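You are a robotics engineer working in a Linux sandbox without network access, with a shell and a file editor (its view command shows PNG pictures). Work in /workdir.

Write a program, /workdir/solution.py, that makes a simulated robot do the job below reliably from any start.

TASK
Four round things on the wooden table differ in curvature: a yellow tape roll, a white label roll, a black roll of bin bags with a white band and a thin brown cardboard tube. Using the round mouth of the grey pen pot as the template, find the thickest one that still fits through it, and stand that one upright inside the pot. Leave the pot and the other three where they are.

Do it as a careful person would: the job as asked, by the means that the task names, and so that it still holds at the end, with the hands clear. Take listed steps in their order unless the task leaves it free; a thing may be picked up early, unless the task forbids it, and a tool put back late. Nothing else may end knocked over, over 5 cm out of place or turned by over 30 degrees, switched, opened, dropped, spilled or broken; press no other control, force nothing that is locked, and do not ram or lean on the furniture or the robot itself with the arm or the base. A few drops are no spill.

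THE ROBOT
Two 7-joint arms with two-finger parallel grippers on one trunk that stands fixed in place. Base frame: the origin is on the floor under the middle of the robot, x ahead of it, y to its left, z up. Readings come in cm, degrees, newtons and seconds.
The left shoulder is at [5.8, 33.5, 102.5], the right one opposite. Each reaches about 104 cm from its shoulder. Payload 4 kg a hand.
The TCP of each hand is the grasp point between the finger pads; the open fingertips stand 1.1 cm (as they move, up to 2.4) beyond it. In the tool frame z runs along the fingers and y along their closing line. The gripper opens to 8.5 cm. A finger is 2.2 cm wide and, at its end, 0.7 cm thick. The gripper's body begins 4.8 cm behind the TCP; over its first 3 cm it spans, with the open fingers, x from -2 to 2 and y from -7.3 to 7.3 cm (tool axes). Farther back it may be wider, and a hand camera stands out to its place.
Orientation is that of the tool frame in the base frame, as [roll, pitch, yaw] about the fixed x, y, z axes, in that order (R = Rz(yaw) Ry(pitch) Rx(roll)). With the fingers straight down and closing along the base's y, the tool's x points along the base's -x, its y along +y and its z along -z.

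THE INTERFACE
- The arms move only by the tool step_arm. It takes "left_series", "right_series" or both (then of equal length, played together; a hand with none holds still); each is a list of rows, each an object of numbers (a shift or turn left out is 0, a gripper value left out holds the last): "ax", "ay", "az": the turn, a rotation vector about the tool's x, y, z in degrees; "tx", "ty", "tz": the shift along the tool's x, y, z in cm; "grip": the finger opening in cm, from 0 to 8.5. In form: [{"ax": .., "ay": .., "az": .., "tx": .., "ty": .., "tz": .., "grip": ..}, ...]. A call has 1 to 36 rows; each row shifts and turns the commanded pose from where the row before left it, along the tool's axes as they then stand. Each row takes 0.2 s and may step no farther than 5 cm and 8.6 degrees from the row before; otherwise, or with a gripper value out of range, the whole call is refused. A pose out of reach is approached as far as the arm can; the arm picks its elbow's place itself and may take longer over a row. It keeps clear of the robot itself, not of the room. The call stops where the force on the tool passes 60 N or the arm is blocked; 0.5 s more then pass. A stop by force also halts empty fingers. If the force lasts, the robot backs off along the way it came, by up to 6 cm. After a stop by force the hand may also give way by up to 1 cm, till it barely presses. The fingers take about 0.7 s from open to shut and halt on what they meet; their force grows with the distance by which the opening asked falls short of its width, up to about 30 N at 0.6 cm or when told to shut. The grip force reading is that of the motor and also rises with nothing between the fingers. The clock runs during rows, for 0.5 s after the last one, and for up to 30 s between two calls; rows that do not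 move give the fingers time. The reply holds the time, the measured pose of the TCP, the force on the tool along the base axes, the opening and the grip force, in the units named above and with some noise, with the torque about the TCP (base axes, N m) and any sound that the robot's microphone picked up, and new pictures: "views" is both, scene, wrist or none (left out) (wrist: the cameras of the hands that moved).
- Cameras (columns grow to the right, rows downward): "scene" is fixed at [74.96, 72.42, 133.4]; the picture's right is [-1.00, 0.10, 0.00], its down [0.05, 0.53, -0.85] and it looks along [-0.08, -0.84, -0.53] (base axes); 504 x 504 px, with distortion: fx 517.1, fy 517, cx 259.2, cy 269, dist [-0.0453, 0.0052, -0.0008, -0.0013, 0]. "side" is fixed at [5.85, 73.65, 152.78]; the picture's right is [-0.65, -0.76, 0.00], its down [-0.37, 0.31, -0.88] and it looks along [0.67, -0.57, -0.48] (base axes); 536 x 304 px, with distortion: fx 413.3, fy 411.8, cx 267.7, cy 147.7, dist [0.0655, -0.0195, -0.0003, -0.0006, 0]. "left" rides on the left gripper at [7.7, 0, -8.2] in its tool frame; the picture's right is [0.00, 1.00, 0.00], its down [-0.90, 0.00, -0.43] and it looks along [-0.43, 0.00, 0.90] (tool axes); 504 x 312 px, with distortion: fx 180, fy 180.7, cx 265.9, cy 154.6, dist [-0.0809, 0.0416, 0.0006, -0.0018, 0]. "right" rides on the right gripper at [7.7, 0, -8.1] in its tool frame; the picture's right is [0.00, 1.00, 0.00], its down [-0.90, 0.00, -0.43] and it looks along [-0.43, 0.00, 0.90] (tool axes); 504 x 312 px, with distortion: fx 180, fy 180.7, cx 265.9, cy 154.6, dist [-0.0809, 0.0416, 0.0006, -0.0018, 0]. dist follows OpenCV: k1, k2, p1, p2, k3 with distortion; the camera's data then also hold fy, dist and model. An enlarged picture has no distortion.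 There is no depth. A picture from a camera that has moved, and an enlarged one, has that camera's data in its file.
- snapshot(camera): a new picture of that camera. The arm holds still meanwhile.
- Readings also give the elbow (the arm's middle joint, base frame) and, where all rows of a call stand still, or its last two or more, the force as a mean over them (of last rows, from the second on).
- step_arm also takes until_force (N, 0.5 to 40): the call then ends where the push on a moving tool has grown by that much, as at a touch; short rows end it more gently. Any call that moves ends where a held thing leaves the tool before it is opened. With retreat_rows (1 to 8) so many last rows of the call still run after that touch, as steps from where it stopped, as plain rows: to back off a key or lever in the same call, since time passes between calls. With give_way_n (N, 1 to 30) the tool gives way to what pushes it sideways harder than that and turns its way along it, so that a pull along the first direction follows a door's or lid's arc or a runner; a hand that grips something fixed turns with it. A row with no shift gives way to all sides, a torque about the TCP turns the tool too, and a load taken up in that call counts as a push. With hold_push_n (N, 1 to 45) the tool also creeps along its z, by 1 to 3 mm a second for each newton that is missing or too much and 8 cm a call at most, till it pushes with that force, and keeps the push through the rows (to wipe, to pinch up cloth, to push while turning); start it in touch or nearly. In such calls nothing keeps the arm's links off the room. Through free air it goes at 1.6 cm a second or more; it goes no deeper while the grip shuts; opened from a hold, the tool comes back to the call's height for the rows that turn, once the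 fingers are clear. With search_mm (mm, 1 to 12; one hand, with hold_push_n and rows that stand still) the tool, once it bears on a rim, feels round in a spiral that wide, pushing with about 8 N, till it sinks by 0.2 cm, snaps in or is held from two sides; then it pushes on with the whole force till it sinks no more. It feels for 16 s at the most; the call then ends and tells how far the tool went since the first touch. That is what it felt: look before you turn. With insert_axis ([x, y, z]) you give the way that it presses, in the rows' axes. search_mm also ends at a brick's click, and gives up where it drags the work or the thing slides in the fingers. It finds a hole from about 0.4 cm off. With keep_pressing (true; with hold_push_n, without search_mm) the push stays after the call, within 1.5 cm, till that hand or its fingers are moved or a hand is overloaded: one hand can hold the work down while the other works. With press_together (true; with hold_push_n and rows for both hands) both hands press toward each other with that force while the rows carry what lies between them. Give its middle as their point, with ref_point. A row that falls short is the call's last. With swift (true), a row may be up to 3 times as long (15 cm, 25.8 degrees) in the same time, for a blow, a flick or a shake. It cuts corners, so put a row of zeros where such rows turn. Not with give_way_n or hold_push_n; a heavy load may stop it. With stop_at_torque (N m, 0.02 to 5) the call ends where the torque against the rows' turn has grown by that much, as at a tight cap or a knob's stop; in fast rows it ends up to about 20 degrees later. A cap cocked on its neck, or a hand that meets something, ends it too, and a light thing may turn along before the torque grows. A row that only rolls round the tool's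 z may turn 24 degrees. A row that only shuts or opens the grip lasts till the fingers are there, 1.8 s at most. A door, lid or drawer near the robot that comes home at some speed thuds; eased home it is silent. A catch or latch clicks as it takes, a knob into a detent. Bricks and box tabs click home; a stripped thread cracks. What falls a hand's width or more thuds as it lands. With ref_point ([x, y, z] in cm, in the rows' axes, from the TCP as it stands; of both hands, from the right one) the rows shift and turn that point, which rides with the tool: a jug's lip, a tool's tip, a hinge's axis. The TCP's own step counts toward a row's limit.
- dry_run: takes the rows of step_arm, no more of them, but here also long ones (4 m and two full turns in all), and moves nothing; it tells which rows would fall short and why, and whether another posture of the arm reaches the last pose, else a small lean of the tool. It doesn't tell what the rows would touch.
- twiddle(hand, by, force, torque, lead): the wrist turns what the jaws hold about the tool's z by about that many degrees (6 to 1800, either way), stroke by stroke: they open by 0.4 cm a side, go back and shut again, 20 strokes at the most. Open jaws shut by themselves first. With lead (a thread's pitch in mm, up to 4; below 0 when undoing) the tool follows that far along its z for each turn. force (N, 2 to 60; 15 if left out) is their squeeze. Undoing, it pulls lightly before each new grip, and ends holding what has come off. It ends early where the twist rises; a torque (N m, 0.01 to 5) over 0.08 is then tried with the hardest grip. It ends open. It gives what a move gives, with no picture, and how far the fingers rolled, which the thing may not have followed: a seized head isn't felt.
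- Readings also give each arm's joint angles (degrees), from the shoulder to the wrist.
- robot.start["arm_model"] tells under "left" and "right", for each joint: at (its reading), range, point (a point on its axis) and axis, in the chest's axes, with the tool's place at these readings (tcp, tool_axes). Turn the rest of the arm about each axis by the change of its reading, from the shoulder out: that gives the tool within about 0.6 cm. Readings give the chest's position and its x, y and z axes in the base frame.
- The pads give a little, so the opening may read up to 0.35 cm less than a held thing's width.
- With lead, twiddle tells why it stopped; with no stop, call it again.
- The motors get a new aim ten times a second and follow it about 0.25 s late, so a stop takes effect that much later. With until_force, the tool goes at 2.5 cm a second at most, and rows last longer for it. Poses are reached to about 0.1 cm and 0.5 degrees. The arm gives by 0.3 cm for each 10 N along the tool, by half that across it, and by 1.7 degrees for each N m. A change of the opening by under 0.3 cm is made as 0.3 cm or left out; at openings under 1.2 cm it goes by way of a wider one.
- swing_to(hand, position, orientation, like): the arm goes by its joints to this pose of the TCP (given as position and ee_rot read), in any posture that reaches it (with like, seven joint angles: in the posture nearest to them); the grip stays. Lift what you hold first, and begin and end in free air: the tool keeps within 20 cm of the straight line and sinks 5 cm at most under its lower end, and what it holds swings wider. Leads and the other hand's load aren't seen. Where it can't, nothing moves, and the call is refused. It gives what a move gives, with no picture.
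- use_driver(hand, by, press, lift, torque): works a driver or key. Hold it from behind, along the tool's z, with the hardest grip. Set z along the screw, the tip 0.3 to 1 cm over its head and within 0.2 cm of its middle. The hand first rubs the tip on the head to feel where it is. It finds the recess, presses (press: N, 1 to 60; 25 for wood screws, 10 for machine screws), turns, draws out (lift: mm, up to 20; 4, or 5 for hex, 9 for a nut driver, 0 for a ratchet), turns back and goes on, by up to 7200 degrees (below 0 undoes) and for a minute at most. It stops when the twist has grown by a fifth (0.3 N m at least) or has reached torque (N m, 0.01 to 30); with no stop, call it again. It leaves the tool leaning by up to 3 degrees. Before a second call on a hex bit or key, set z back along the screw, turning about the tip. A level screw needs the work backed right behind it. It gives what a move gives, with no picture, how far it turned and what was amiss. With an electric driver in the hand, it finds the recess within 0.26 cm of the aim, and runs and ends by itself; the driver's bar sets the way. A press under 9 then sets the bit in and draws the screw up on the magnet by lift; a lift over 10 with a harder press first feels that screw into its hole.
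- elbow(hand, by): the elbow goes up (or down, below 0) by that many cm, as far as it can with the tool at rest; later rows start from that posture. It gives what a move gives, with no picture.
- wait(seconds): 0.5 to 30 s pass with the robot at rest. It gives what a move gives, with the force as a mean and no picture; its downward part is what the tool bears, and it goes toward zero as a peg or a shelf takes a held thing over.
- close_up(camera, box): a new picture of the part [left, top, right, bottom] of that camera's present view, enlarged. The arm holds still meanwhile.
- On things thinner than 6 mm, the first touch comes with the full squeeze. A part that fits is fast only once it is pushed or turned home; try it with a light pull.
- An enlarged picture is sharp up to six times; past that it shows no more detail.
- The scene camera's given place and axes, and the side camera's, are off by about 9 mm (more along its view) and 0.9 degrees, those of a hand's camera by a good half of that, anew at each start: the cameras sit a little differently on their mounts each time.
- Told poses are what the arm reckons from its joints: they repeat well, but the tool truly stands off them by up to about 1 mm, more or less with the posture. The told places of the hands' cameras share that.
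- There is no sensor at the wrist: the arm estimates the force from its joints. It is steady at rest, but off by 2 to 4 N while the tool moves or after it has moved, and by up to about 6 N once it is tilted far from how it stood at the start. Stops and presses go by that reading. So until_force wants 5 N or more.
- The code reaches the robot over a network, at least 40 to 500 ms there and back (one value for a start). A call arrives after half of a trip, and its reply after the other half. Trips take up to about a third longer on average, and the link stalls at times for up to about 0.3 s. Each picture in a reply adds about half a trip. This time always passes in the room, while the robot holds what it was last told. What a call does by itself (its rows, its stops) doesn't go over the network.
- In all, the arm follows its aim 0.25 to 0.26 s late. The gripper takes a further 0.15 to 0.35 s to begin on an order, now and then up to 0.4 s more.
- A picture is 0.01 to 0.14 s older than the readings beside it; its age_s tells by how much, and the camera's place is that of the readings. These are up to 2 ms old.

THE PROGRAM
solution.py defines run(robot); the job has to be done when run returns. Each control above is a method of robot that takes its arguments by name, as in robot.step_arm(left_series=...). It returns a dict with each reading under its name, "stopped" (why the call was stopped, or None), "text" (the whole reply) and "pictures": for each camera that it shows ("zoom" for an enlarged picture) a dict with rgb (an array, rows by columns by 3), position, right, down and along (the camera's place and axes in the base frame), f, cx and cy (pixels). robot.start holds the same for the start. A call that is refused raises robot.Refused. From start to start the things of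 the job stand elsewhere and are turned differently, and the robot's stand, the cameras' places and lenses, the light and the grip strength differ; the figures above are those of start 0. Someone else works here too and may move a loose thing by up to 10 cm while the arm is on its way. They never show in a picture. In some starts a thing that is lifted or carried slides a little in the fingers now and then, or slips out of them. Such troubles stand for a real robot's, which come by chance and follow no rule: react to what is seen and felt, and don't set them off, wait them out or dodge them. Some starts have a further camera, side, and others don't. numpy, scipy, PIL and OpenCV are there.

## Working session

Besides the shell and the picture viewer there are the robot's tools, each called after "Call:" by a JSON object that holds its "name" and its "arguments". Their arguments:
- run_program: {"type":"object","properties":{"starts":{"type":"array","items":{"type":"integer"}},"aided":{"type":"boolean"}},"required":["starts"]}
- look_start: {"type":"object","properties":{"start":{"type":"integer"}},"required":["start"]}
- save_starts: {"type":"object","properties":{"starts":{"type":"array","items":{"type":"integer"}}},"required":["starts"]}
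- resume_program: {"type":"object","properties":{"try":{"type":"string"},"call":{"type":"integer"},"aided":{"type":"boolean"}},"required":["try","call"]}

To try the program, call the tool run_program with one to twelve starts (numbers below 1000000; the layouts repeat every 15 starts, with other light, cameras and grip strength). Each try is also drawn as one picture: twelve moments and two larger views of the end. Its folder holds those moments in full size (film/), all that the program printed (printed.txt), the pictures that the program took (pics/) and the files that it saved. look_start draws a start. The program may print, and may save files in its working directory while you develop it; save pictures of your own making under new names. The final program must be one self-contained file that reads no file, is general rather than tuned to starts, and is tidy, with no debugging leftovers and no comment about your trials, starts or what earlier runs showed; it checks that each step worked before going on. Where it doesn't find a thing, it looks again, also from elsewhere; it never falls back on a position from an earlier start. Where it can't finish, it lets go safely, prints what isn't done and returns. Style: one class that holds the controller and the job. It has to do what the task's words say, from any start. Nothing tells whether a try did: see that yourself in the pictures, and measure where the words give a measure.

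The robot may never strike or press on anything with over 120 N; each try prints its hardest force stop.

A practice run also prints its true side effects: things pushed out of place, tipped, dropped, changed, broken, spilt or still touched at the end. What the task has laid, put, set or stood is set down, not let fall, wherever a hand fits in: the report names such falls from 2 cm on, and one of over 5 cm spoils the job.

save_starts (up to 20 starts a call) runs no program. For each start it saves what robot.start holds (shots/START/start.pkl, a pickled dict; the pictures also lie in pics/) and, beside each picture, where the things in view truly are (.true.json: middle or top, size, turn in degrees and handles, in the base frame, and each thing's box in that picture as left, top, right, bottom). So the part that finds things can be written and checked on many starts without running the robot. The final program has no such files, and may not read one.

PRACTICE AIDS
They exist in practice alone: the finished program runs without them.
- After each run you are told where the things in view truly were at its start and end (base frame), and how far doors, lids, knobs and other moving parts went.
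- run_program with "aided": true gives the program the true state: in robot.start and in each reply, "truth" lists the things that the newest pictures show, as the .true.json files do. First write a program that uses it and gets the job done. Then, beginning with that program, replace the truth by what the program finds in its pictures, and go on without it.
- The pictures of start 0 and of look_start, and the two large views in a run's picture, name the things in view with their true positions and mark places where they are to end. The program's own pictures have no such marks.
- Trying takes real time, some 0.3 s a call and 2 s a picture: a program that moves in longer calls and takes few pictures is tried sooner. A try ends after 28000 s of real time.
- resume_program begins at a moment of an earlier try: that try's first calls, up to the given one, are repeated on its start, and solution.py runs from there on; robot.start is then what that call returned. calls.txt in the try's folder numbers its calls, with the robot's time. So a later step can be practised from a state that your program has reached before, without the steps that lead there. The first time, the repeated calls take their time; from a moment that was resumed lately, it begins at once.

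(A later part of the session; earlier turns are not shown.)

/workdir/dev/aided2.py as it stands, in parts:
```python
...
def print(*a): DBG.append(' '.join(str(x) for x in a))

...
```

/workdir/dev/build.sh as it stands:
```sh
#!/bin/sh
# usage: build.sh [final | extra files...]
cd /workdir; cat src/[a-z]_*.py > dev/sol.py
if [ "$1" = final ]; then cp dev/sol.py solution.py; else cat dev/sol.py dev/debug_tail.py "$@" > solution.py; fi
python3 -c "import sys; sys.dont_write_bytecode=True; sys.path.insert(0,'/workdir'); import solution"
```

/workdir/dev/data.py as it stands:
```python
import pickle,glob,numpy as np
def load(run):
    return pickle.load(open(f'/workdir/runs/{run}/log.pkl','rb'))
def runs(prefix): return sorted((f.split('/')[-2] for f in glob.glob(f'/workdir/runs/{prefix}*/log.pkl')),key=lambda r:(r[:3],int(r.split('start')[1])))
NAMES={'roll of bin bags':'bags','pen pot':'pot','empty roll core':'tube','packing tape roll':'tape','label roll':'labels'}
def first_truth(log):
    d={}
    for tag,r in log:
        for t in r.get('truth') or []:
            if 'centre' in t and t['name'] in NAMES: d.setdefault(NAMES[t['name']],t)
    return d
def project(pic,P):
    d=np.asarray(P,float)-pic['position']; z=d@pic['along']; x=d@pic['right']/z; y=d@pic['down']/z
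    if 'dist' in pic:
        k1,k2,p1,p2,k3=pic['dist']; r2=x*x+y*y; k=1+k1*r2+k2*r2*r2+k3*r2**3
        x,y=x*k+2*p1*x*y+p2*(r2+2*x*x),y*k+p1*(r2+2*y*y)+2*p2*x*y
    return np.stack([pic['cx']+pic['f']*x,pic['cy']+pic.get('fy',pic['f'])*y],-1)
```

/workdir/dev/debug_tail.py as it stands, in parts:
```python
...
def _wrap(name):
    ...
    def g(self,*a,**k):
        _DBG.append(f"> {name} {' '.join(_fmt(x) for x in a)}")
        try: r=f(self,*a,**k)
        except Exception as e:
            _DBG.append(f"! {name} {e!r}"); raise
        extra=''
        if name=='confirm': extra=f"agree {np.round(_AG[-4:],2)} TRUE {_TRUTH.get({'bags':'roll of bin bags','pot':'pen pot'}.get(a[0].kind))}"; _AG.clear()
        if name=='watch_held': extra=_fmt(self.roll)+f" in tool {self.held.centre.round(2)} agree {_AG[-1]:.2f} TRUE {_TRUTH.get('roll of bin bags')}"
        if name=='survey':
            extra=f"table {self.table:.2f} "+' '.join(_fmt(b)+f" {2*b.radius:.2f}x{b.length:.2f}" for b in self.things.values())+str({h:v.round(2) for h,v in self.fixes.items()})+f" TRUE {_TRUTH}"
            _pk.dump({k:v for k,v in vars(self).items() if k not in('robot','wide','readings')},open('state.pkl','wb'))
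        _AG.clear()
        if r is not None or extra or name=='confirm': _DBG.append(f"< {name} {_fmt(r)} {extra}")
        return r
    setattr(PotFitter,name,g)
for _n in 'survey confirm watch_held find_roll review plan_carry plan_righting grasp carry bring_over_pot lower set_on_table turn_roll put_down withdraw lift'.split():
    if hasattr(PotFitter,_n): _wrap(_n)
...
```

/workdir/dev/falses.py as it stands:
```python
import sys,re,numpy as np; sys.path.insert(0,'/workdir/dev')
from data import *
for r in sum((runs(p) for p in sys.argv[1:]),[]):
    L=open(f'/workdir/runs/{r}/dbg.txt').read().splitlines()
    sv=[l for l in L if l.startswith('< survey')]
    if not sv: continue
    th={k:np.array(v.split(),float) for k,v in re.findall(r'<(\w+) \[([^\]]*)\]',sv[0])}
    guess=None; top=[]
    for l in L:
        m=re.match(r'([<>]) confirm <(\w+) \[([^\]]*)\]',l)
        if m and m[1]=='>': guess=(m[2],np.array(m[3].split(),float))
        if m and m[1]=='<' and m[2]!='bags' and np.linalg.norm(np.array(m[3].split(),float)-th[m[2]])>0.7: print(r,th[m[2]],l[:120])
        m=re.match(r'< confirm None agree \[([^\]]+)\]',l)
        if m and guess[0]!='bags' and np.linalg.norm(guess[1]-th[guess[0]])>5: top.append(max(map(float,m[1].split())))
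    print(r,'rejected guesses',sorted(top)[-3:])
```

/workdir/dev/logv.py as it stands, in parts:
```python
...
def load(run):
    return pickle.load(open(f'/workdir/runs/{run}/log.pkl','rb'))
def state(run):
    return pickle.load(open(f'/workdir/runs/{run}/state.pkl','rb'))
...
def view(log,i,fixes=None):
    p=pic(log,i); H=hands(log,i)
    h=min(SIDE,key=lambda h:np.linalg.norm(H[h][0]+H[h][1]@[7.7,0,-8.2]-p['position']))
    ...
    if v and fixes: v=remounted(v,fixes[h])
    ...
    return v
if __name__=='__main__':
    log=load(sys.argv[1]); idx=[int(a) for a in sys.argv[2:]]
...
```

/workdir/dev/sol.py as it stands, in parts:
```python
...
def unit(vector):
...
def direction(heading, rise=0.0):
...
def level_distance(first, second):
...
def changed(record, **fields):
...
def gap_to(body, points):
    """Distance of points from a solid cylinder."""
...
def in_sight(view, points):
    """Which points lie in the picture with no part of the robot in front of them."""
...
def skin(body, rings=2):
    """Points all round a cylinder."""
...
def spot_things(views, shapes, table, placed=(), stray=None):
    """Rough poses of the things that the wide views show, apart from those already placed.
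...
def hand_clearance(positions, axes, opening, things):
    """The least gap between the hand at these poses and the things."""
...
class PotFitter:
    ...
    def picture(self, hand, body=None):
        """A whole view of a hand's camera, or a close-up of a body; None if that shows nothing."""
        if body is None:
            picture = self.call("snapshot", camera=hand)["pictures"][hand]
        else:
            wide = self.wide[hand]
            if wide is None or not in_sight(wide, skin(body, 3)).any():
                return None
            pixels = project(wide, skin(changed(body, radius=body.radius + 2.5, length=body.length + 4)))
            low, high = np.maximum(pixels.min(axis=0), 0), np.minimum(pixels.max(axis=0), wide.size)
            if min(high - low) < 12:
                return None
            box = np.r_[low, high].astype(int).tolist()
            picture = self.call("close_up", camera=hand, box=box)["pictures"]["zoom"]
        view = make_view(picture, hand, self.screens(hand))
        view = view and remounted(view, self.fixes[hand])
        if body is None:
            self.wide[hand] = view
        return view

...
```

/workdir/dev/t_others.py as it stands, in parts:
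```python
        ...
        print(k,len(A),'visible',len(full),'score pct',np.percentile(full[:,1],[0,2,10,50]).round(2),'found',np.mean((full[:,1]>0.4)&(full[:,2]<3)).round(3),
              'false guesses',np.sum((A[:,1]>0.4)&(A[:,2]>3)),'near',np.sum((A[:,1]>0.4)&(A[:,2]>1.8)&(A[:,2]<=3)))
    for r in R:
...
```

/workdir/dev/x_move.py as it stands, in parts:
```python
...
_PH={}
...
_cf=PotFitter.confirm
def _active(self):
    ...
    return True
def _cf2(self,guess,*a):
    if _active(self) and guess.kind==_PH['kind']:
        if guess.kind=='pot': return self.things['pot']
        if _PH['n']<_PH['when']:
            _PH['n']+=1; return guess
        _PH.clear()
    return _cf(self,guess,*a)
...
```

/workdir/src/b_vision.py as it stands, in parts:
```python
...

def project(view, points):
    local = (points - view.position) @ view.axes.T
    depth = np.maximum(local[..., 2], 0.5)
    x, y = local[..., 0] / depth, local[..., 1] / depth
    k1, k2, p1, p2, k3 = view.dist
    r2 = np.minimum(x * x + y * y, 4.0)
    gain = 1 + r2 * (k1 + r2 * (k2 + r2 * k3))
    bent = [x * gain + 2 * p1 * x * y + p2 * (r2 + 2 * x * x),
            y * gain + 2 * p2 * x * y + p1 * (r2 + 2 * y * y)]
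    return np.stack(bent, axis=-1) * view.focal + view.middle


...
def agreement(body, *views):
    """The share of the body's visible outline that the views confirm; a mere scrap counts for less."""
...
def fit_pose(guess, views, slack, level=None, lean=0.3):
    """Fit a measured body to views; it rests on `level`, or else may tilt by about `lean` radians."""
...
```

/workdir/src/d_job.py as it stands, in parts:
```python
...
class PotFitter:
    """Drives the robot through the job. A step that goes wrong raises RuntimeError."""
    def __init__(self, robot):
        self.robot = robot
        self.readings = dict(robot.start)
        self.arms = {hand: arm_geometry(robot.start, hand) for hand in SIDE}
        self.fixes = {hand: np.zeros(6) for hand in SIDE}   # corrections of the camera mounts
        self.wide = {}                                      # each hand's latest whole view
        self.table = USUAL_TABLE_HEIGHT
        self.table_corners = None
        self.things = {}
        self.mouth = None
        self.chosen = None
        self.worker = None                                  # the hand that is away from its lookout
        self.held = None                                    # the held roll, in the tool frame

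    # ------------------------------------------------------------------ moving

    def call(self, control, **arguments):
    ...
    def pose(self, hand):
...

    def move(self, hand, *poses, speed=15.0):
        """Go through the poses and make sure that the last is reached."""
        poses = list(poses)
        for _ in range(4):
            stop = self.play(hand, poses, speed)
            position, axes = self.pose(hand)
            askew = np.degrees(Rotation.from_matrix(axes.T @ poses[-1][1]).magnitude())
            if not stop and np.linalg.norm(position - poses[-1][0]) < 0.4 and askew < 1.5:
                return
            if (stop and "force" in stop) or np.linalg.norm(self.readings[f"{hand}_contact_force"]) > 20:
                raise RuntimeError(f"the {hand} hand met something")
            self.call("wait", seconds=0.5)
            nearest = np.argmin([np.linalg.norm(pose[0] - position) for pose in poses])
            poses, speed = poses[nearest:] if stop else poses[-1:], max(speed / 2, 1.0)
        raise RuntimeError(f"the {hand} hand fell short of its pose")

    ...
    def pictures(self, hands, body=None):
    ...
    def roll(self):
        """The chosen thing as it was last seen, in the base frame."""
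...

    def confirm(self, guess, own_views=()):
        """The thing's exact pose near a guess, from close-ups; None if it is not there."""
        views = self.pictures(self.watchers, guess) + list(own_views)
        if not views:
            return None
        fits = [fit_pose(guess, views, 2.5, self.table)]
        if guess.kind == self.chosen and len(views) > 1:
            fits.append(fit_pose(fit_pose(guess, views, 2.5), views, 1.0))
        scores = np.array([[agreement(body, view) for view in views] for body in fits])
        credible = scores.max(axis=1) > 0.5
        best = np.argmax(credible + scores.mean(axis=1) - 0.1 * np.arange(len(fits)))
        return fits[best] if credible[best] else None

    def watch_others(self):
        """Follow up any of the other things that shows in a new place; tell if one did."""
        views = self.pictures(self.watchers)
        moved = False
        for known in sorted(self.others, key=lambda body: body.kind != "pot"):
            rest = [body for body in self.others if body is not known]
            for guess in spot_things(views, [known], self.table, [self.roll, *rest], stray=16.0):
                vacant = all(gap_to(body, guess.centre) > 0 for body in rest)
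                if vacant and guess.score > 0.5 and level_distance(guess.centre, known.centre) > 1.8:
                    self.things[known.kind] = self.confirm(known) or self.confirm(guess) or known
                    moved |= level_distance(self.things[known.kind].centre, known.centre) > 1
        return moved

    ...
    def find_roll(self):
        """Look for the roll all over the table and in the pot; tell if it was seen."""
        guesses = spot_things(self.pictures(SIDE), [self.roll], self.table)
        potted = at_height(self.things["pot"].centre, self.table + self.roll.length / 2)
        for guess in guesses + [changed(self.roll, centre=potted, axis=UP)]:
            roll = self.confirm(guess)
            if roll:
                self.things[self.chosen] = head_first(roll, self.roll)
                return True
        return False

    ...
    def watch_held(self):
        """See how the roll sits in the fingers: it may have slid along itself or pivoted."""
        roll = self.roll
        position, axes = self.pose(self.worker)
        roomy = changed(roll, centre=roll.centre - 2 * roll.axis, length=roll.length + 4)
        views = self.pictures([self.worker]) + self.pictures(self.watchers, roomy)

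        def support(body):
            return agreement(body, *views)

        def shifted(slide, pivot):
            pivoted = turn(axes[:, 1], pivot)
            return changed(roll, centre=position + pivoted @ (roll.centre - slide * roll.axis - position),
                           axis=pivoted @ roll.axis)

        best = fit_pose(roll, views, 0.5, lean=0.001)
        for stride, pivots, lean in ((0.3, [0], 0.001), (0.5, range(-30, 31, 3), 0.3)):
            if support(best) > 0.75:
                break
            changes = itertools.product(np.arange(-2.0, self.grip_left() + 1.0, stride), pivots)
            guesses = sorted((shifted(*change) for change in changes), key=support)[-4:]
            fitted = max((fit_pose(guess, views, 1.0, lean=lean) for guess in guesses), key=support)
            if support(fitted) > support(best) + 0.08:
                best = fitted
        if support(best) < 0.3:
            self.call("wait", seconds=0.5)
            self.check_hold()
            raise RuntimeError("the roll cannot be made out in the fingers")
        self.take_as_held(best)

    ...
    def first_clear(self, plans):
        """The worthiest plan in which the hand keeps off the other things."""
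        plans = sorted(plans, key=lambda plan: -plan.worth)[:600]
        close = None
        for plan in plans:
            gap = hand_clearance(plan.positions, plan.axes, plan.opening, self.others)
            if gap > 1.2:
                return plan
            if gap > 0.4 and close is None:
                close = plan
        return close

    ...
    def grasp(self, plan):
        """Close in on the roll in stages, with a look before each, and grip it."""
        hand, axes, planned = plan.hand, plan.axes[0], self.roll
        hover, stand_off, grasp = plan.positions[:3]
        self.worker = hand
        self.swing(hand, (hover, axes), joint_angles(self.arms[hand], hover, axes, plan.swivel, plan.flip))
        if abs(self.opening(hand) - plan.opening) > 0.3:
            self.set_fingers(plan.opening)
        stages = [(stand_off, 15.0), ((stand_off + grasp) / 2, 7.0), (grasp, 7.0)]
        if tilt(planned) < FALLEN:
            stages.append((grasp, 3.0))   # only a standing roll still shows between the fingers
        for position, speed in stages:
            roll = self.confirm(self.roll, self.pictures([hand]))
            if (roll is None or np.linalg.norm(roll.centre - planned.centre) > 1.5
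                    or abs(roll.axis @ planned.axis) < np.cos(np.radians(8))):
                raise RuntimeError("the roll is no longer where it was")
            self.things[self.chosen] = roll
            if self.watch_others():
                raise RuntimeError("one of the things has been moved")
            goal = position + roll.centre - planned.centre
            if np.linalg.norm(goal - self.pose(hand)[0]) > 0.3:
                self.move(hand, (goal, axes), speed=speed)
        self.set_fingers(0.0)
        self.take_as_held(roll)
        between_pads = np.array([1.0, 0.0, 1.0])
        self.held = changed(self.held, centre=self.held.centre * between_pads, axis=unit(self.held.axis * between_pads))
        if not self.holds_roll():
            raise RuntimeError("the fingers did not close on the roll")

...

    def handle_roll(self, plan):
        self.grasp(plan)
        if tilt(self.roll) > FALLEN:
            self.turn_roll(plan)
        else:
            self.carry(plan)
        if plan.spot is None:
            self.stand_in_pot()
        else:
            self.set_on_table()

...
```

```bash
cd /workdir && python3 - <<'E'
p='src/b_vision.py'; s=open(p).read()
s=s.replace('''def project(view, points):
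''','''def screened(view, body):
    """The view with a thing among what may block it."""
    aside = unit(np.cross(body.axis, view.position - body.centre))
    axes = np.column_stack([aside, np.cross(body.axis, aside), body.axis])
    corner = np.array([body.radius, 0.8 * body.radius, body.length / 2])
    return changed(view, screens=[*view.screens, (body.centre, axes, np.array([[-corner, corner]]))])


def project(view, points):
''',1)
open(p,'w').write(s)

p='src/d_job.py'; s=open(p).read()
s=s.replace('''    def move(self, hand, *poses, speed=15.0):
''','''    def settle(self, hand):
        """Wait till the arm has caught up with its aim."""
        for _ in range(8):
            before = self.pose(hand)[0]
            self.call("wait", seconds=0.5)
            if np.linalg.norm(self.pose(hand)[0] - before) < 0.15:
                return

    def move(self, hand, *poses, speed=15.0):
''')
s=s.replace('''                raise RuntimeError(f"the {hand} hand met something")
            self.call("wait", seconds=0.5)
''','''                raise RuntimeError(f"the {hand} hand met something")
            self.settle(hand)
''')
old=s[s.index("    def confirm(self, guess, own_views=()):"):s.index("    def watch_others(self):")]
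new='''    def confirm_roll(self, guess):
        """The roll's exact pose near a guess, resting or leaning; None if it is not there."""
        views = self.pictures(self.watchers, guess) + self.pictures([self.worker] if self.worker else [])
        if not views:
            return None
        fits = [fit_pose(guess, views, 2.5, self.table)]
        if len(views) > 1:
            fits.append(fit_pose(fit_pose(guess, views, 2.5), views, 1.0))
        scores = np.array([[agreement(body, view) for view in views] for body in fits])
        credible = scores.max(axis=1) > 0.5
        best = np.argmax(credible + scores.mean(axis=1) - 0.1 * np.arange(len(fits)))
        return fits[best] if credible[best] else None

    def confirm(self, guess):
        """Another thing's exact pose near a guess, or None; a new place has to show clearly."""
        views = [screened(view, self.roll) for view in self.pictures(self.watchers, guess)]
        body = fit_pose(guess, views, 2.5, self.table)
        needed = 0.5 if level_distance(body.centre, self.things[body.kind].centre) < 1 else 0.7
        return body if any(agreement(body, view) > needed for view in views) else None

'''
s=s.replace(old,new)
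s=s.replace("            roll = self.confirm(guess)\n","            roll = self.confirm_roll(guess)\n")
s=s.replace("roll = self.confirm(self.roll, self.pictures([hand]))","roll = self.confirm_roll(self.roll)")
s=s.replace('''            if self.watch_others():
                raise RuntimeError("one of the things has been moved")
''','''            if self.watch_others() and hand_clearance(plan.positions[:3], axes, plan.opening, self.others) < 0.4:
                raise RuntimeError("one of the things has been moved into the hand's way")
''')
s=s.replace('''        """The worthiest plan in which the hand keeps off the other things."""
        plans = sorted(plans, key=lambda plan: -plan.worth)[:600]
        close = None
        for plan in plans:
''','''        """The worthiest plan in which the hand keeps off the other things, unlike those that just failed."""
        def rank(plan):
            return 8 * sum(np.linalg.norm(plan.positions[1] - stand_off) < 3 for stand_off in self.failed) - plan.worth

        close = None
        for plan in sorted(plans, key=rank)[:600]:
''')
s=s.replace('''    def handle_roll(self, plan):
        self.grasp(plan)
''','''    def handle_roll(self, plan):
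        self.failed.append(plan.positions[1])
        self.grasp(plan)
        self.failed.clear()
''')
s=s.replace('''        self.held = None                                    # the held roll, in the tool frame
''','''        self.held = None                                    # the held roll, in the tool frame
        self.failed = []                                    # stand-offs tried since the last good grasp
''')
open(p,'w').write(s)
p='dev/debug_tail.py'; s=open(p).read()
s=s.replace("name=='confirm'","name.startswith('confirm')").replace("'survey confirm ","'survey confirm confirm_roll ")
open(p,'w').write(s)
p='dev/x_move.py'; s=open(p).read()
s=s[:s.index("def _cf2")]+'''def _cf2(self,guess):
    if _active(self) and guess.kind==_PH['kind']: return self.things['pot']
    return _cf(self,guess)
PotFitter.confirm=_cf2
_cr=PotFitter.confirm_roll
def _cr2(self,guess):
    if _PH.get('kind')=='bags':
        if _PH['n']<_PH['when']:
            _PH['n']+=1; return guess
        _PH.clear()
    return _cr(self,guess)
PotFitter.confirm_roll=_cr2
'''
open(p,'w').write(s)
E
grep -n "confirm" dev/stats.py | head; dev/build.sh dev/x_move.py
```

```text
8:        m=re.match(r'< (watch_held|confirm) (?:None )?<(\w+) \[(.*?)\] tilt (\S+).*agree (.*) TRUE \((\[.*\]), (\d+)',l)
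11:        if l.startswith('< confirm None'): print(run,last,prev.strip(),l.strip())
```

Call:
{"name": "run_program", "arguments": {"starts": [180,186,187,188,189,190,191,192,193,194,195,210], "aided": true}}

```text
start 180: the program ran to its end; ended at 117 s after 100 calls; force stops 0; side effects: none; picture: runs/015_start180/film.png
truly, at the start (base frame, cm): roll of bin bags middle [97.1, -4.0, 84.9], turned 26.0 degrees; pen pot top [91.7, 16.6, 75.8], turned 88.0 degrees; empty roll core middle [70.5, 5.1, 77.0], turned -88.0 degrees
truly, at the end (base frame, cm): roll of bin bags middle [91.8, 16.6, 85.3], turned 45.0 degrees; pen pot top [91.7, 16.6, 75.8], turned 88.0 degrees
The mouth is 7.6 cm wide; the roll of bin bags 5.1, the label roll 8.2, the tape roll 10.8, the cardboard tube 3.1.
The thickest that fits is the roll of bin bags.
phantom bags [ 3.  -1.6  0. ] 0
Setback: the roll is no longer where it was.
Done: the roll of bin bags stands upright in the pot.

start 186: the program ran to its end; ended at 208 s after 155 calls; force stops 0; side effects: none; picture: runs/015_start186/film.png
truly, at the start (base frame, cm): roll of bin bags middle [86.4, 0.5, 84.9], turned -95.0 degrees; pen pot top [85.9, -16.2, 75.8], turned 157.0 degrees; empty roll core middle [66.4, -9.7, 77.0], turned -95.0 degrees
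truly, at the end (base frame, cm): roll of bin bags middle [85.9, -16.3, 85.3], turned -118.0 degrees; pen pot top [85.9, -16.2, 75.8], turned 157.0 degrees
The mouth is 7.6 cm wide; the roll of bin bags 5.2, the label roll 8.3, the tape roll 10.8, the cardboard tube 3.1.
The thickest that fits is the roll of bin bags.
phantom pot [-7.8 -0.5  0. ] carry
Setback: the roll has slid down in the fingers.
Setback: the roll has slid down in the fingers.
Done: the roll of bin bags stands upright in the pot.

start 187: the program ran to its end; ended at 285 s after 174 calls; force stops 0; side effects: none; picture: runs/015_start187/film.png
truly, at the start (base frame, cm): roll of bin bags middle [84.8, 28.7, 84.9], turned 130.0 degrees; pen pot top [80.2, -22.4, 75.8], turned -166.0 degrees; empty roll core middle [63.7, 3.8, 77.0], turned -85.0 degrees; pen pot middle [80.2, -22.4, 80.3], turned -166.0 degrees
truly, at the end (base frame, cm): roll of bin bags middle [80.2, -22.4, 85.3], turned 103.0 degrees; pen pot top [80.2, -22.4, 75.8], turned -166.0 degrees
The mouth is 7.6 cm wide; the roll of bin bags 5.1, the label roll 8.2, the tape roll 10.8, the cardboard tube 3.1.
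The thickest that fits is the roll of bin bags.
phantom bags [-4.4 -7.8  0. ] 2
Setback: the roll is no longer where it was.
Setback: the roll has slid down in the fingers.
Setback: the roll has slid down in the fingers.
Done: the roll of bin bags stands upright in the pot.

start 188: the program ran to its end; ended at 143 s after 113 calls; force stops 0; side effects: none; picture: runs/015_start188/film.png
truly, at the start (base frame, cm): roll of bin bags middle [75.5, 26.7, 84.9], turned 161.0 degrees; pen pot top [85.2, -26.4, 75.8], turned 165.0 degrees; empty roll core middle [68.1, -6.0, 77.0], turned -93.0 degrees; pen pot middle [85.2, -26.4, 80.3], turned 165.0 degrees
truly, at the end (base frame, cm): roll of bin bags middle [85.3, -26.5, 85.3], turned 133.0 degrees; pen pot top [85.2, -26.4, 75.8], turned 165.0 degrees
The mouth is 7.6 cm wide; the roll of bin bags 5.2, the label roll 8.2, the tape roll 10.8, the cardboard tube 3.1.
The thickest that fits is the roll of bin bags.
phantom bags [-5.5 -7.4  0. ] 2
Setback: the roll is no longer where it was.
Done: the roll of bin bags stands upright in the pot.

start 189: the program ran to its end; ended at 123 s after 81 calls; force stops 0; side effects: none; picture: runs/015_start189/film.png
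truly, at the start (base frame, cm): roll of bin bags middle [91.1, -9.7, 84.9], turned 178.0 degrees; pen pot top [69.2, -10.4, 75.8], turned -166.0 degrees; pen pot middle [69.2, -10.4, 80.3], turned -166.0 degrees; empty roll core middle [71.2, -0.2, 77.0], turned -94.0 degrees
truly, at the end (base frame, cm): roll of bin bags middle [69.2, -10.5, 85.3], turned -169.0 degrees; pen pot top [69.2, -10.4, 75.8], turned -166.0 degrees
The mouth is 7.6 cm wide; the roll of bin bags 5.1, the label roll 8.2, the tape roll 10.8, the cardboard tube 3.1.
The thickest that fits is the roll of bin bags.
phantom pot [ 3.2 -6.9  0. ] carry
Done: the roll of bin bags stands upright in the pot.

start 190: the program ran to its end; ended at 203 s after 111 calls; force stops 0; side effects: none; picture: runs/015_start190/film.png
truly, at the start (base frame, cm): roll of bin bags middle [70.5, 19.1, 84.9], turned 50.0 degrees; pen pot top [87.1, -22.2, 75.8], turned -90.0 degrees; empty roll core middle [68.8, 0.2, 77.0], turned -89.0 degrees
truly, at the end (base frame, cm): roll of bin bags middle [86.8, -22.0, 85.3], turned 26.0 degrees; pen pot top [87.1, -22.2, 75.8], turned -90.0 degrees
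The mouth is 7.5 cm wide; the roll of bin bags 5.2, the label roll 8.2, the tape roll 10.7, the cardboard tube 3.0.
The thickest that fits is the roll of bin bags.
phantom bags [ 0.7 -9.6  0. ] 1
Setback: the roll is no longer where it was.
Done: the roll of bin bags stands upright in the pot.

start 191: the program ran to its end; ended at 180 s after 129 calls; force stops 0; side effects: none; picture: runs/015_start191/film.png
truly, at the start (base frame, cm): roll of bin bags middle [62.1, 5.7, 84.9], turned -93.0 degrees; pen pot top [60.2, -26.3, 75.8], turned -138.0 degrees; pen pot middle [60.2, -26.3, 80.3], turned -138.0 degrees; empty roll core middle [65.6, -11.5, 77.0], turned -96.0 degrees
truly, at the end (base frame, cm): roll of bin bags middle [60.4, -26.2, 85.3], turned -112.0 degrees; pen pot top [60.2, -26.3, 75.8], turned -138.0 degrees; pen pot middle [60.2, -26.3, 80.3], turned -138.0 degrees
The mouth is 7.5 cm wide; the roll of bin bags 5.2, the label roll 8.1, the tape roll 10.7, the cardboard tube 3.0.
The thickest that fits is the roll of bin bags.
phantom pot [ 9.  -0.6  0. ] over
Setback: the roll has slid down in the fingers.
Done: the roll of bin bags stands upright in the pot.

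start 192: the program ran to its end; ended at 134 s after 101 calls; force stops 0; side effects: none; picture: runs/015_start192/film.png
truly, at the start (base frame, cm): roll of bin bags middle [85.9, 11.8, 84.9], turned 27.0 degrees; pen pot top [91.9, -15.7, 75.8], turned 132.0 degrees; empty roll core middle [69.8, 4.3, 77.0], turned -86.0 degrees
truly, at the end (base frame, cm): roll of bin bags middle [91.9, -15.8, 85.3], turned 16.0 degrees; pen pot top [91.9, -15.7, 75.8], turned 132.0 degrees
The mouth is 7.5 cm wide; the roll of bin bags 5.2, the label roll 8.2, the tape roll 10.8, the cardboard tube 3.1.
The thickest that fits is the roll of bin bags.
phantom bags [-0.8  8.3  0. ] 0
Setback: the roll is no longer where it was.
Done: the roll of bin bags stands upright in the pot.

start 193: the program ran to its end; ended at 146 s after 89 calls; force stops 0; side effects: none; picture: runs/015_start193/film.png
truly, at the start (base frame, cm): roll of bin bags middle [89.8, 14.8, 84.9], turned -163.0 degrees; pen pot top [89.7, -39.3, 75.8], turned 96.0 degrees
truly, at the end (base frame, cm): roll of bin bags middle [89.8, -39.5, 85.3], turned 156.0 degrees; pen pot top [89.7, -39.3, 75.8], turned 96.0 degrees
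The mouth is 7.6 cm wide; the roll of bin bags 5.2, the label roll 8.2, the tape roll 10.8, the cardboard tube 3.0.
The thickest that fits is the roll of bin bags.
phantom pot [2.3 4.4 0. ] lifted
Done: the roll of bin bags stands upright in the pot.

start 194: the program ran to its end; ended at 112 s after 82 calls; force stops 0; side effects: none; picture: runs/015_start194/film.png
truly, at the start (base frame, cm): roll of bin bags middle [76.6, -15.8, 84.9], turned 114.0 degrees; pen pot top [70.3, -28.8, 75.8], turned 48.0 degrees; empty roll core middle [63.0, -1.7, 77.0], turned -91.0 degrees; pen pot middle [70.3, -28.8, 80.3], turned 48.0 degrees
truly, at the end (base frame, cm): roll of bin bags middle [70.5, -28.8, 85.3], turned 114.0 degrees; pen pot top [70.3, -28.8, 75.8], turned 48.0 degrees
The mouth is 7.6 cm wide; the roll of bin bags 5.2, the label roll 8.2, the tape roll 10.8, the cardboard tube 3.1.
The thickest that fits is the roll of bin bags.
phantom pot [3.8 2.5 0. ] over
Done: the roll of bin bags stands upright in the pot.

start 195: the program ran to its end; ended at 101 s after 89 calls; force stops 0; side effects: none; picture: runs/015_start195/film.png
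truly, at the start (base frame, cm): roll of bin bags middle [97.1, -4.0, 84.9], turned 26.0 degrees; pen pot top [91.7, 16.6, 75.8], turned 88.0 degrees; empty roll core middle [70.5, 5.1, 77.0], turned -88.0 degrees
truly, at the end (base frame, cm): roll of bin bags middle [92.0, 17.0, 85.3], turned 49.0 degrees; pen pot top [91.9, 17.2, 75.8], turned 86.0 degrees
The mouth is 7.6 cm wide; the roll of bin bags 5.1, the label roll 8.1, the tape roll 10.7, the cardboard tube 3.1.
The thickest that fits is the roll of bin bags.
phantom pot [-3.   5.7  0. ] carry
Done: the roll of bin bags stands upright in the pot.

start 210: the program ran to its end; ended at 128 s after 88 calls; force stops 0; side effects: none; picture: runs/015_start210/film.png
truly, at the start (base frame, cm): roll of bin bags middle [97.1, -4.0, 84.9], turned 26.0 degrees; pen pot top [91.7, 16.6, 75.8], turned 88.0 degrees; empty roll core middle [70.5, 5.1, 77.0], turned -88.0 degrees
truly, at the end (base frame, cm): roll of bin bags middle [91.7, 16.6, 85.3], turned 48.0 degrees; pen pot top [91.7, 16.6, 75.8], turned 88.0 degrees
The mouth is 7.6 cm wide; the roll of bin bags 5.1, the label roll 8.2, the tape roll 10.8, the cardboard tube 3.1.
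The thickest that fits is the roll of bin bags.
phantom pot [1.6 2.9 0. ] lifted
Done: the roll of bin bags stands upright in the pot.
```

```bash
cd /workdir && sed -i 's/(watch_held|confirm) /(watch_held|confirm|confirm_roll) /; s/l.startswith(.< confirm None.)/l.startswith("< confirm_roll None")/' dev/stats.py && python3 dev/falses.py 015 | cut -c1-200 | awk '!s[$0]++' | head -30; grep -A40 -m1 "^> carry" runs/015_start195/dbg.txt | cut -c1-180 | grep -v "^> watch_held"; dev/build.sh
```

```text
015_start180 rejected guesses []
015_start186 rejected guesses [0.0, 0.0, 0.18]
015_start187 rejected guesses []
015_start188 rejected guesses [0.0, 0.0]
015_start189 rejected guesses [0.16]
015_start190 rejected guesses [0.0, 0.0, 0.0]
015_start191 rejected guesses [0.0, 0.0, 0.0]
015_start192 rejected guesses [0.0]
015_start193 rejected guesses []
015_start194 rejected guesses []
015_start195 rejected guesses [0.0, 0.0, 0.0]
015_start210 rejected guesses []
> carry <plan left worth 3.2 grasp [96.8 -3.9 89.4] z [ 0.79 -0.6  -0.09] end z [ 0.99 -0.13 -0.09] swivel 0 flip True spot None skew 0.0>
> lift 4.5
  #48 step_arm left t=53.5 [96.93, -3.86, 94.0] q=[15, 78, -1, 40, 47, -31, -39] F=[5.2, -1.0, -9.2] w=5.12  
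< watch_held None <bags [96.94 -3.85 89.38] tilt 0.1 head -134> in tool [-4.6  -0.01  0.39] agree 0.87 TRUE ([97.1, -4.0, 89.5], 0)
  #52 step_arm left t=56.9 [87.76, 4.34, 94.08] q=[17, 63, 3, 80, 16, -50, -13] F=[6.4, -2.2, -6.9] w=5.12  
< watch_held None <bags [87.81  4.28 89.37] tilt 0.2 head 43> in tool [-4.69  0.02  0.47] agree 0.92 TRUE ([87.9, 4.2, 89.5], 0)
> confirm <pot [88.47 22.32 80.33] tilt 0.0 head 86>
< confirm None agree [0.] TRUE ([91.7, 16.6, 80.3], 0)
> confirm <pot [90.   12.   80.33] tilt 0.0 head 0>
< confirm None agree [0.53] TRUE ([91.7, 16.6, 80.3], 0)
  #58 step_arm left t=60.2 [87.99, 11.76, 94.2] q=[18, 60, 6, 86, 0, -52, -6] F=[5.1, -3.9, -8.4] w=5.12  
< watch_held None <bags [88.01 11.75 89.53] tilt 0.1 head -61> in tool [-4.65  0.01  0.42] agree 0.92 TRUE ([88.2, 11.7, 89.6], 0)
> confirm <pot [88.47 22.32 80.33] tilt 0.0 head 86>
< confirm None agree [0.] TRUE ([91.9, 17.2, 80.3], 0)
> confirm <pot [90.   18.   80.33] tilt 0.0 head 0>
< confirm None agree [0.53] TRUE ([91.9, 17.2, 80.3], 0)
> bring_over_pot 
> lift 9.159854288256511
  #64 step_arm left t=63.9 [87.99, 11.8, 103.3] q=[18, 51, 6, 87, 2, -42, -6] F=[3.3, -3.3, -8.2] w=5.12  
> confirm <pot [88.47 22.32 80.33] tilt 0.0 head 86>
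< confirm None agree [0.] TRUE ([91.9, 17.2, 80.3], 0)
> confirm <pot [91.   16.   80.33] tilt 0.0 head 0>
< confirm <pot [91.67 17.08 80.33] tilt 0.0 head 132> agree [1.] TRUE ([91.9, 17.2, 80.3], 0)
> confirm <pot [91.67 17.08 80.33] tilt 0.0 head 132>
< confirm <pot [91.71 17.12 80.33] tilt 0.0 head 136> agree [1.] TRUE ([91.9, 17.2, 80.3], 0)
< watch_held None <bags [88.01 11.81 98.66] tilt 0.2 head -44> in tool [-4.62 -0.    0.42] agree 0.94 TRUE ([88.2, 11.8, 98.7], 0)
  #71 step_arm left t=67.5 [91.71, 17.13, 103.3] q=[10, 53, 4, 80, 11, -40, -11] F=[4.7, -2.5, -7.9] w=5.12  
> confirm <pot [91.71 17.12 80.33] tilt 0.0 head 136>
< confirm <pot [91.7  17.12 80.33] tilt 0.0 head 140> agree [1.] TRUE ([91.9, 17.2, 80.3], 0)
< watch_held None <bags [91.71 17.16 98.67] tilt 0.1 head -49> in tool [-4.62 -0.02  0.39] agree 0.92 TRUE ([91.9, 17.1, 98.8], 0)
> lower 
  #75 step_arm left t=75.0 [91.77, 17.08, 89.92] q=[11, 68, 5, 78, 8, -52, -9] F=[3.3, -2.3, -5.1] w=5.12 stopped in row 25 (left hand): the force on the tool changed by as much as
< watch_held None <bags [91.85 17.05 85.24] tilt 0.3 head 139> in tool [-4.66 -0.    0.45] agree 0.67 TRUE ([92.0, 17.0, 85.3], 0)
< lower True 
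> withdraw 
```

Call:
{"name": "resume_program", "arguments": {"try": "013_start180", "call": 154, "aided": true}}

```text
start 180: the program ran to its end; ended at 265 s after 81 calls; force stops 0; side effects: none; picture: runs/016_start180/film.png
truly, at the start (base frame, cm): roll of bin bags middle [97.1, -4.0, 84.9], turned 26.0 degrees; pen pot top [91.7, 16.6, 75.8], turned 88.0 degrees; empty roll core middle [70.5, 5.1, 77.0], turned -88.0 degrees
truly, at the end (base frame, cm): roll of bin bags middle [91.8, 16.8, 85.3], turned 25.0 degrees; pen pot top [91.7, 16.6, 75.8], turned 88.0 degrees
The mouth is 7.6 cm wide; the roll of bin bags 5.1, the label roll 8.2, the tape roll 10.8, the cardboard tube 3.1.
The thickest that fits is the roll of bin bags.
Done: the roll of bin bags stands upright in the pot.
```

```bash
cd /workdir/dev && cat > t_own.py <<'E'
import sys; pre=sys.argv[1:]; sys.argv=['x']
from logv import *
import data
from multiprocessing import Pool
def one(run):
    rng=np.random.default_rng(0); out=[]
    log=load(run); st=state(run); th=st['things']; roll=th['bags']
    for i,(c,r) in enumerate(log):
        for t in r.get('truth') or []:
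            if t['name']=='roll of bin bags' and 'centre' in t: roll=changed(roll,centre=np.array(t['centre']))
        if c!='snapshot' or i<31: continue
        v=view(log,i,st['fixes'])
        if v is None or v.position[2]>125: continue
        v=screened(v,roll)
        for k,b in th.items():
            if k=='bags': continue
            rest=[x for kk,x in th.items() if kk not in (k,'bags')]
            known=changed(b,centre=b.centre+rng.uniform(0,10)*direction(rng.uniform(0,360)))
            g=spot_things([v],[known],st['table'],[roll]+rest,16.0)
            vis=in_sight(v,skin(b,3)).mean(); ag=0; err=-1
            if g and g[0].score>0.5 and all(gap_to(x,g[0].centre)>0 for x in rest):
                f=fit_pose(g[0],[v],2.5,st['table']); ag=agreement(f,v); err=level_distance(f.centre,b.centre)
            out.append((run,i,k,round(vis,2),g[0].score if g else 0,ag,err))
    return out
if __name__=='__main__':
    R=sum(Pool(6).map(one,sum((data.runs(p) for p in pre),[])),[])
    for k in ('pot','labels','tape','tube'):
        A=np.array([r[3:] for r in R if r[2]==k]); full=A[A[:,0]>0.9]
        ok=(A[:,2]>0.7)&(A[:,3]<1)
        print(k,len(A),'visible',len(full),'found',np.mean((full[:,2]>0.7)&(full[:,3]<1)).round(3),'err',np.percentile(A[ok,3],[50,95,100]).round(2) if ok.any() else None,'false guesses',np.sum(A[:,3]>1),'top false',np.sort(A[A[:,3]>1,2])[-4:].round(2))
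    for r in R:
        if r[5]>0.6 and r[6]>1: print(r)
E
time python3 t_own.py 007 012 015 2>&1 | cut -c1-200 | head -30
```

```text
pot 446 visible 31 found 0.29 err [0.53 0.79 0.85] false guesses 35 top false [0.82 0.82 0.85 0.97]
labels 446 visible 97 found 0.732 err [0.32 0.83 0.98] false guesses 11 top false [1. 1. 1. 1.]
tape 446 visible 63 found 0.556 err [0.45 0.91 0.95] false guesses 12 top false [0.88 0.91 0.93 0.94]
tube 446 visible 10 found 0.2 err [0.39 0.77 0.83] false guesses 60 top false [0.51 0.61 0.79 0.95]
('007_start1', 32, 'labels', np.float64(1.0), np.float64(0.8397659659385681), np.float64(1.0), np.float64(1.037313584051233))
('007_start1', 32, 'pot', np.float64(1.0), np.float64(1.0107357501983643), np.float64(0.8088235294117647), np.float64(1.3879105919945183))
('007_start1', 32, 'tape', np.float64(1.0), np.float64(0.8979830741882324), np.float64(0.9117647058823529), np.float64(1.466394864378598))
('007_start1', 36, 'pot', np.float64(1.0), np.float64(0.920516848564148), np.float64(0.6176470588235294), np.float64(1.778300924929027))
('007_start1', 36, 'tube', np.float64(1.0), np.float64(1.0099999904632568), np.float64(0.9473684210526315), np.float64(1.4017582976915852))
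('007_start1', 40, 'pot', np.float64(1.0), np.float64(0.9780398011207581), np.float64(0.6323529411764706), np.float64(1.4147394828801134))
('007_start1', 40, 'tube', np.float64(0.94), np.float64(1.0099999904632568), np.float64(0.7894736842105263), np.float64(1.1725845295620452))
('007_start1', 44, 'pot', np.float64(0.96), np.float64(1.0060094594955444), np.float64(0.7692307692307693), np.float64(1.3669184388850566))
('007_start1', 70, 'pot', np.float64(1.0), np.float64(1.0055872201919556), np.float64(0.8235294117647058), np.float64(1.0475932905781047))
('007_start4', 32, 'pot', np.float64(1.0), np.float64(1.00836181640625), np.float64(0.7794117647058824), np.float64(1.1193700859876372))
('007_start4', 36, 'pot', np.float64(1.0), np.float64(0.9886601567268372), np.float64(0.6764705882352942), np.float64(1.5216867177171762))
('007_start4', 40, 'labels', np.float64(1.0), np.float64(0.5345412492752075), np.float64(0.671875), np.float64(1.051278129416354))
('007_start4', 40, 'pot', np.float64(1.0), np.float64(0.8183953762054443), np.float64(0.75), np.float64(1.3036524812996797))
('007_start7', 32, 'pot', np.float64(0.92), np.float64(1.0079193115234375), np.float64(0.9672131147540983), np.float64(1.133415868700827))
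('007_start7', 99, 'tape', np.float64(0.46), np.float64(0.5756689310073853), np.float64(0.7205882352941176), np.float64(13.277080698886298))
('007_start10', 69, 'tape', np.float64(0.96), np.float64(0.9067102670669556), np.float64(0.875), np.float64(1.1574777638878109))
('007_start11', 100, 'tape', np.float64(1.0), np.float64(0.9329392313957214), np.float64(0.8235294117647058), np.float64(1.4618818412876695))
('012_start169', 32, 'pot', np.float64(1.0), np.float64(1.0128008127212524), np.float64(0.8235294117647058), np.float64(1.1619472621281675))
('012_start169', 36, 'pot', np.float64(1.0), np.float64(0.9806371331214905), np.float64(0.7058823529411765), np.float64(1.2590814546306175))
('012_start169', 36, 'tube', np.float64(1.0), np.float64(0.9628559350967406), np.float64(0.6052631578947368), np.float64(1.2488804514977523))
('012_start169', 40, 'pot', np.float64(1.0), np.float64(1.0102986097335815), np.float64(0.7794117647058824), np.float64(1.0515324266008148))
('012_start172', 32, 'pot', np.float64(1.0), np.float64(1.007958173751831), np.float64(0.8181818181818182), np.float64(1.0964429447517248))
('012_start172', 36, 'pot', np.float64(1.0), np.float64(1.012759804725647), np.float64(0.6060606060606061), np.float64(1.2471492572629823))
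('012_start172', 40, 'pot', np.float64(0.65), np.float64(0.5802714228630066), np.float64(0.732581909993877), np.float64(1.336433351999117))
('012_start172', 44, 'pot', np.float64(0.88), np.float64(0.8443186283111572), np.float64(0.76), np.float64(1.1555657371164092))
('015_start186', 91, 'pot', np.float64(0.0), np.float64(0.5134099125862122), np.float64(0.8491953362792065), np.float64(14.943423253634222))
real	0m42.300s
user	1m19.910s
sys	0m3.551s
```

```bash
cd /workdir && python3 - <<'E'
import sys,re,numpy as np; sys.path.insert(0,'dev')
from data import *
n=0; sl=[]; outs=[]
for r in sum((runs(p) for p in '006 007 008 012 013 015 016'.split()),[]):
    n+=1; prev=None; phase=None
    for l in open(f'runs/{r}/dbg.txt'):
        if l.startswith('> grasp'): prev=-4.3
        m=re.match(r'> (carry|bring_over_pot|lower|put_down)',l)
        if m: phase=m[1]
        m=re.match(r'< watch_held None <bags \[(.*?)\].*in tool \[(.*?)\]',l)
        if m:
            x=float(m[2].split()[0]); z=float(m[1].split()[2])
            if prev-x>0.6: sl.append((phase,round(prev-x,1),'table' if z<85.8 else 'air'))
            prev=x
        if re.match(r'! (carry|bring_over_pot|lower|put_down) .*slipped',l): outs.append((r,phase))
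print(n); print(sorted(sl)); print(outs)
E
python3 dev/stats.py 015 | tail -12 | cut -c1-200
```

```text
64
[('bring_over_pot', 0.6, 'air'), ('carry', 0.7, 'air'), ('carry', 1.9, 'air'), ('carry', 2.0, 'air'), ('carry', 2.3, 'air'), ('carry', 2.4, 'air'), ('carry', 2.5, 'air'), ('carry', 2.7, 'air'), ('carry', 3.4, 'table'), ('carry', 3.9, 'air'), ('carry', 3.9, 'table'), ('carry', 3.9, 'table'), ('carry', 4.0, 'table'), ('carry', 4.0, 'table'), ('carry', 4.2, 'air'), ('carry', 4.2, 'table'), ('carry', 4.2, 'table'), ('carry', 4.3, 'table'), ('carry', 4.3, 'table'), ('carry', 4.4, 'table'), ('carry', 4.4, 'table'), ('carry', 4.5, 'table'), ('carry', 4.5, 'table'), ('carry', 4.5, 'table'), ('carry', 4.7, 'table'), ('carry', 4.7, 'table'), ('carry', 4.7, 'table'), ('carry', 4.7, 'table'), ('carry', 4.8, 'table'), ('carry', 5.0, 'table'), ('carry', 5.0, 'table'), ('lower', 1.0, 'table')]
[('006_start1', 'carry'), ('008_start101', 'bring_over_pot'), ('013_start178', 'carry'), ('013_start180', 'bring_over_pot'), ('013_start180', 'bring_over_pot')]
015_start188 #38 > confirm_roll <bags [69.92 19.31 84.94] tilt 0.1 head 36> < confirm_roll None agree [0.   0.07 0.   0.18] TRUE ([75.5, 26.7, 84.9], 0)
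015_start190 #33 > confirm_roll <bags [71.3   9.41 84.75] tilt 0.1 head -1> < confirm_roll None agree [0.   0.22 0.   0.13] TRUE ([70.5, 19.1, 84.9], 0)
015_start192 #31 > confirm_roll <bags [85.02 20.05 84.8 ] tilt 0.1 head 19> < confirm_roll None agree [0. 0. 0. 0.] TRUE ([85.9, 11.8, 84.9], 0)
('confirm_roll', 'bags') 92 xy mean 0.14 max 0.54 (015_start190#63) z -0.57..0.32 (015_start180#92) tilt err max 0.8 (015_start187#133) agree [0.63 0.67 0.92] 015_start189#73
('confirm', 'pot') 55 xy mean 0.19 max 0.29 (015_start210#64) z -0.26..0.34 (015_start193#81) tilt err max 0.0 (015_start180#34) agree [0.5  0.68 0.89] 015_start188#75
('watch_held', 'bags') 80 xy mean 0.17 max 0.96 (015_start194#68) z -0.45..0.38 (015_start190#78) tilt err max 6.5 (015_start194#68) agree [0.54 0.57 0.86] 015_start189#67
```

```bash
cd /workdir && for d in runs/015_* runs/016_*; do grep "^< confirm " $d/dbg.txt | tail -1 | grep -o "agree \[[^]]*\]"; done | tr '\n' ' '; echo; grep -B12 -A14 "#68 " runs/015_start194/dbg.txt | cut -c1-190
```

```text
agree [0.98] agree [0.79] agree [0.66] agree [0.89] agree [0.89] agree [0.8] agree [0.93] agree [0.82] agree [0.67] agree [0.86] agree [0.96] agree [0.95] agree [1.] 
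< watch_held None <bags [ 73.93 -26.17  98.47] tilt 0.1 head -105> in tool [-4.2   0.09  1.55] agree 0.75 TRUE ([74.0, -26.2, 98.5], 0)
  #60 step_arm left t=76.0 [70.23, -28.66, 102.93] q=[34, 55, 1, 60, 86, -29, -75] F=[2.5, 2.0, -1.9] w=5.15  
> confirm <pot [ 70.22 -28.71  80.21] tilt 0.0 head -59>
< confirm <pot [ 70.25 -28.71  80.21] tilt 0.0 head -80> agree [1.] TRUE ([70.3, -28.8, 80.3], 0)
> watch_held 
< watch_held None <bags [ 70.13 -28.71  98.5 ] tilt 0.8 head -10> in tool [-4.16  0.11  1.52] agree 0.82 TRUE ([70.3, -28.7, 98.5], 0)
  #64 step_arm left t=81.3 [70.3, -28.63, 102.92] q=[34, 55, 0, 61, 85, -29, -73] F=[1.7, 1.6, -0.7] w=5.15  
> confirm <pot [ 70.25 -28.71  80.21] tilt 0.0 head -80>
< confirm <pot [ 70.25 -28.71  80.21] tilt 0.0 head -74> agree [1.] TRUE ([70.3, -28.8, 80.3], 0)
> watch_held 
< watch_held None <bags [ 70.16 -28.72  98.55] tilt 0.4 head 14> in tool [-4.11  0.18  1.5 ] agree 0.79 TRUE ([70.3, -28.8, 98.5], 0)
> lower 
  #68 step_arm left t=89.5 [70.43, -28.67, 89.77] q=[33, 66, -4, 63, 64, -31, -46] F=[1.3, 2.4, 2.8] w=5.15 stopped in row 25 (left hand): the force on the tool changed by as much as  
> watch_held 
< watch_held None <bags [ 69.46 -28.62  85.59] tilt 6.5 head -4> in tool [-4.09  0.87  0.98] agree 0.54 TRUE ([70.4, -28.8, 85.4], 0)
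< lower True 
> withdraw 
  #71 step_arm left t=94.8 [70.43, -28.67, 89.78] q=[33, 66, -4, 63, 65, -31, -46] F=[1.2, 2.5, 2.9] w=8.53  
  #72 step_arm left t=97.5 [66.42, -20.09, 93.12] q=[27, 54, -3, 84, 58, -39, -34] F=[1.2, 0.0, 0.2] w=8.53  
  #73 step_arm left t=100.1 [61.21, -18.55, 108.45] q=[27, 35, -6, 91, 72, -31, -52] F=[1.2, 2.2, -0.3] w=8.53  
> review 
  #74 swing_to left t=108.2 [45.0, 30.05, 119.99] q=[-26, -15, 3, 114, -53, 61, 80] F=[-0.7, 2.6, 0.7] w=8.53  
> find_roll 
> confirm_roll <bags [ 71.   -29.    84.86] tilt 0.0 head 0>
< confirm_roll <bags [ 70.6  -28.77  84.93] tilt 0.1 head -17> agree [0.64 0.65 0.68 0.63] TRUE ([70.5, -28.8, 85.3], 0)
< find_roll True 
> confirm <pot [ 70.25 -28.71  80.21] tilt 0.0 head -74>
```

```bash
cd /workdir && python3 - <<'E'
p='src/d_job.py'; s=open(p).read()
s=s.replace('''    def confirm_roll(self, guess):
        """The roll's exact pose near a guess, resting or leaning; None if it is not there."""
        views = self.pictures(self.watchers, guess) + self.pictures([self.worker] if self.worker else [])
''','''    def views_of_roll(self, region):
        """The working hand's whole view and the watchers' close-ups, less what the pot hides."""
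        views = self.pictures([self.worker] if self.worker else []) + self.pictures(self.watchers, region)
        return [screened(view, self.things["pot"]) for view in views]

    def confirm_roll(self, guess):
        """The roll's exact pose near a guess, resting or leaning; None if it is not there."""
        views = self.views_of_roll(guess)
''')
s=s.replace('''        roomy = changed(roll, centre=roll.centre - 2 * roll.axis, length=roll.length + 4)
        views = self.pictures([self.worker]) + self.pictures(self.watchers, roomy)
''','''        views = self.views_of_roll(changed(roll, centre=roll.centre - 2 * roll.axis, length=roll.length + 4))
''')
open(p,'w').write(s)
E
dev/build.sh dev/x_drop.py
```

```text
(no output)
```

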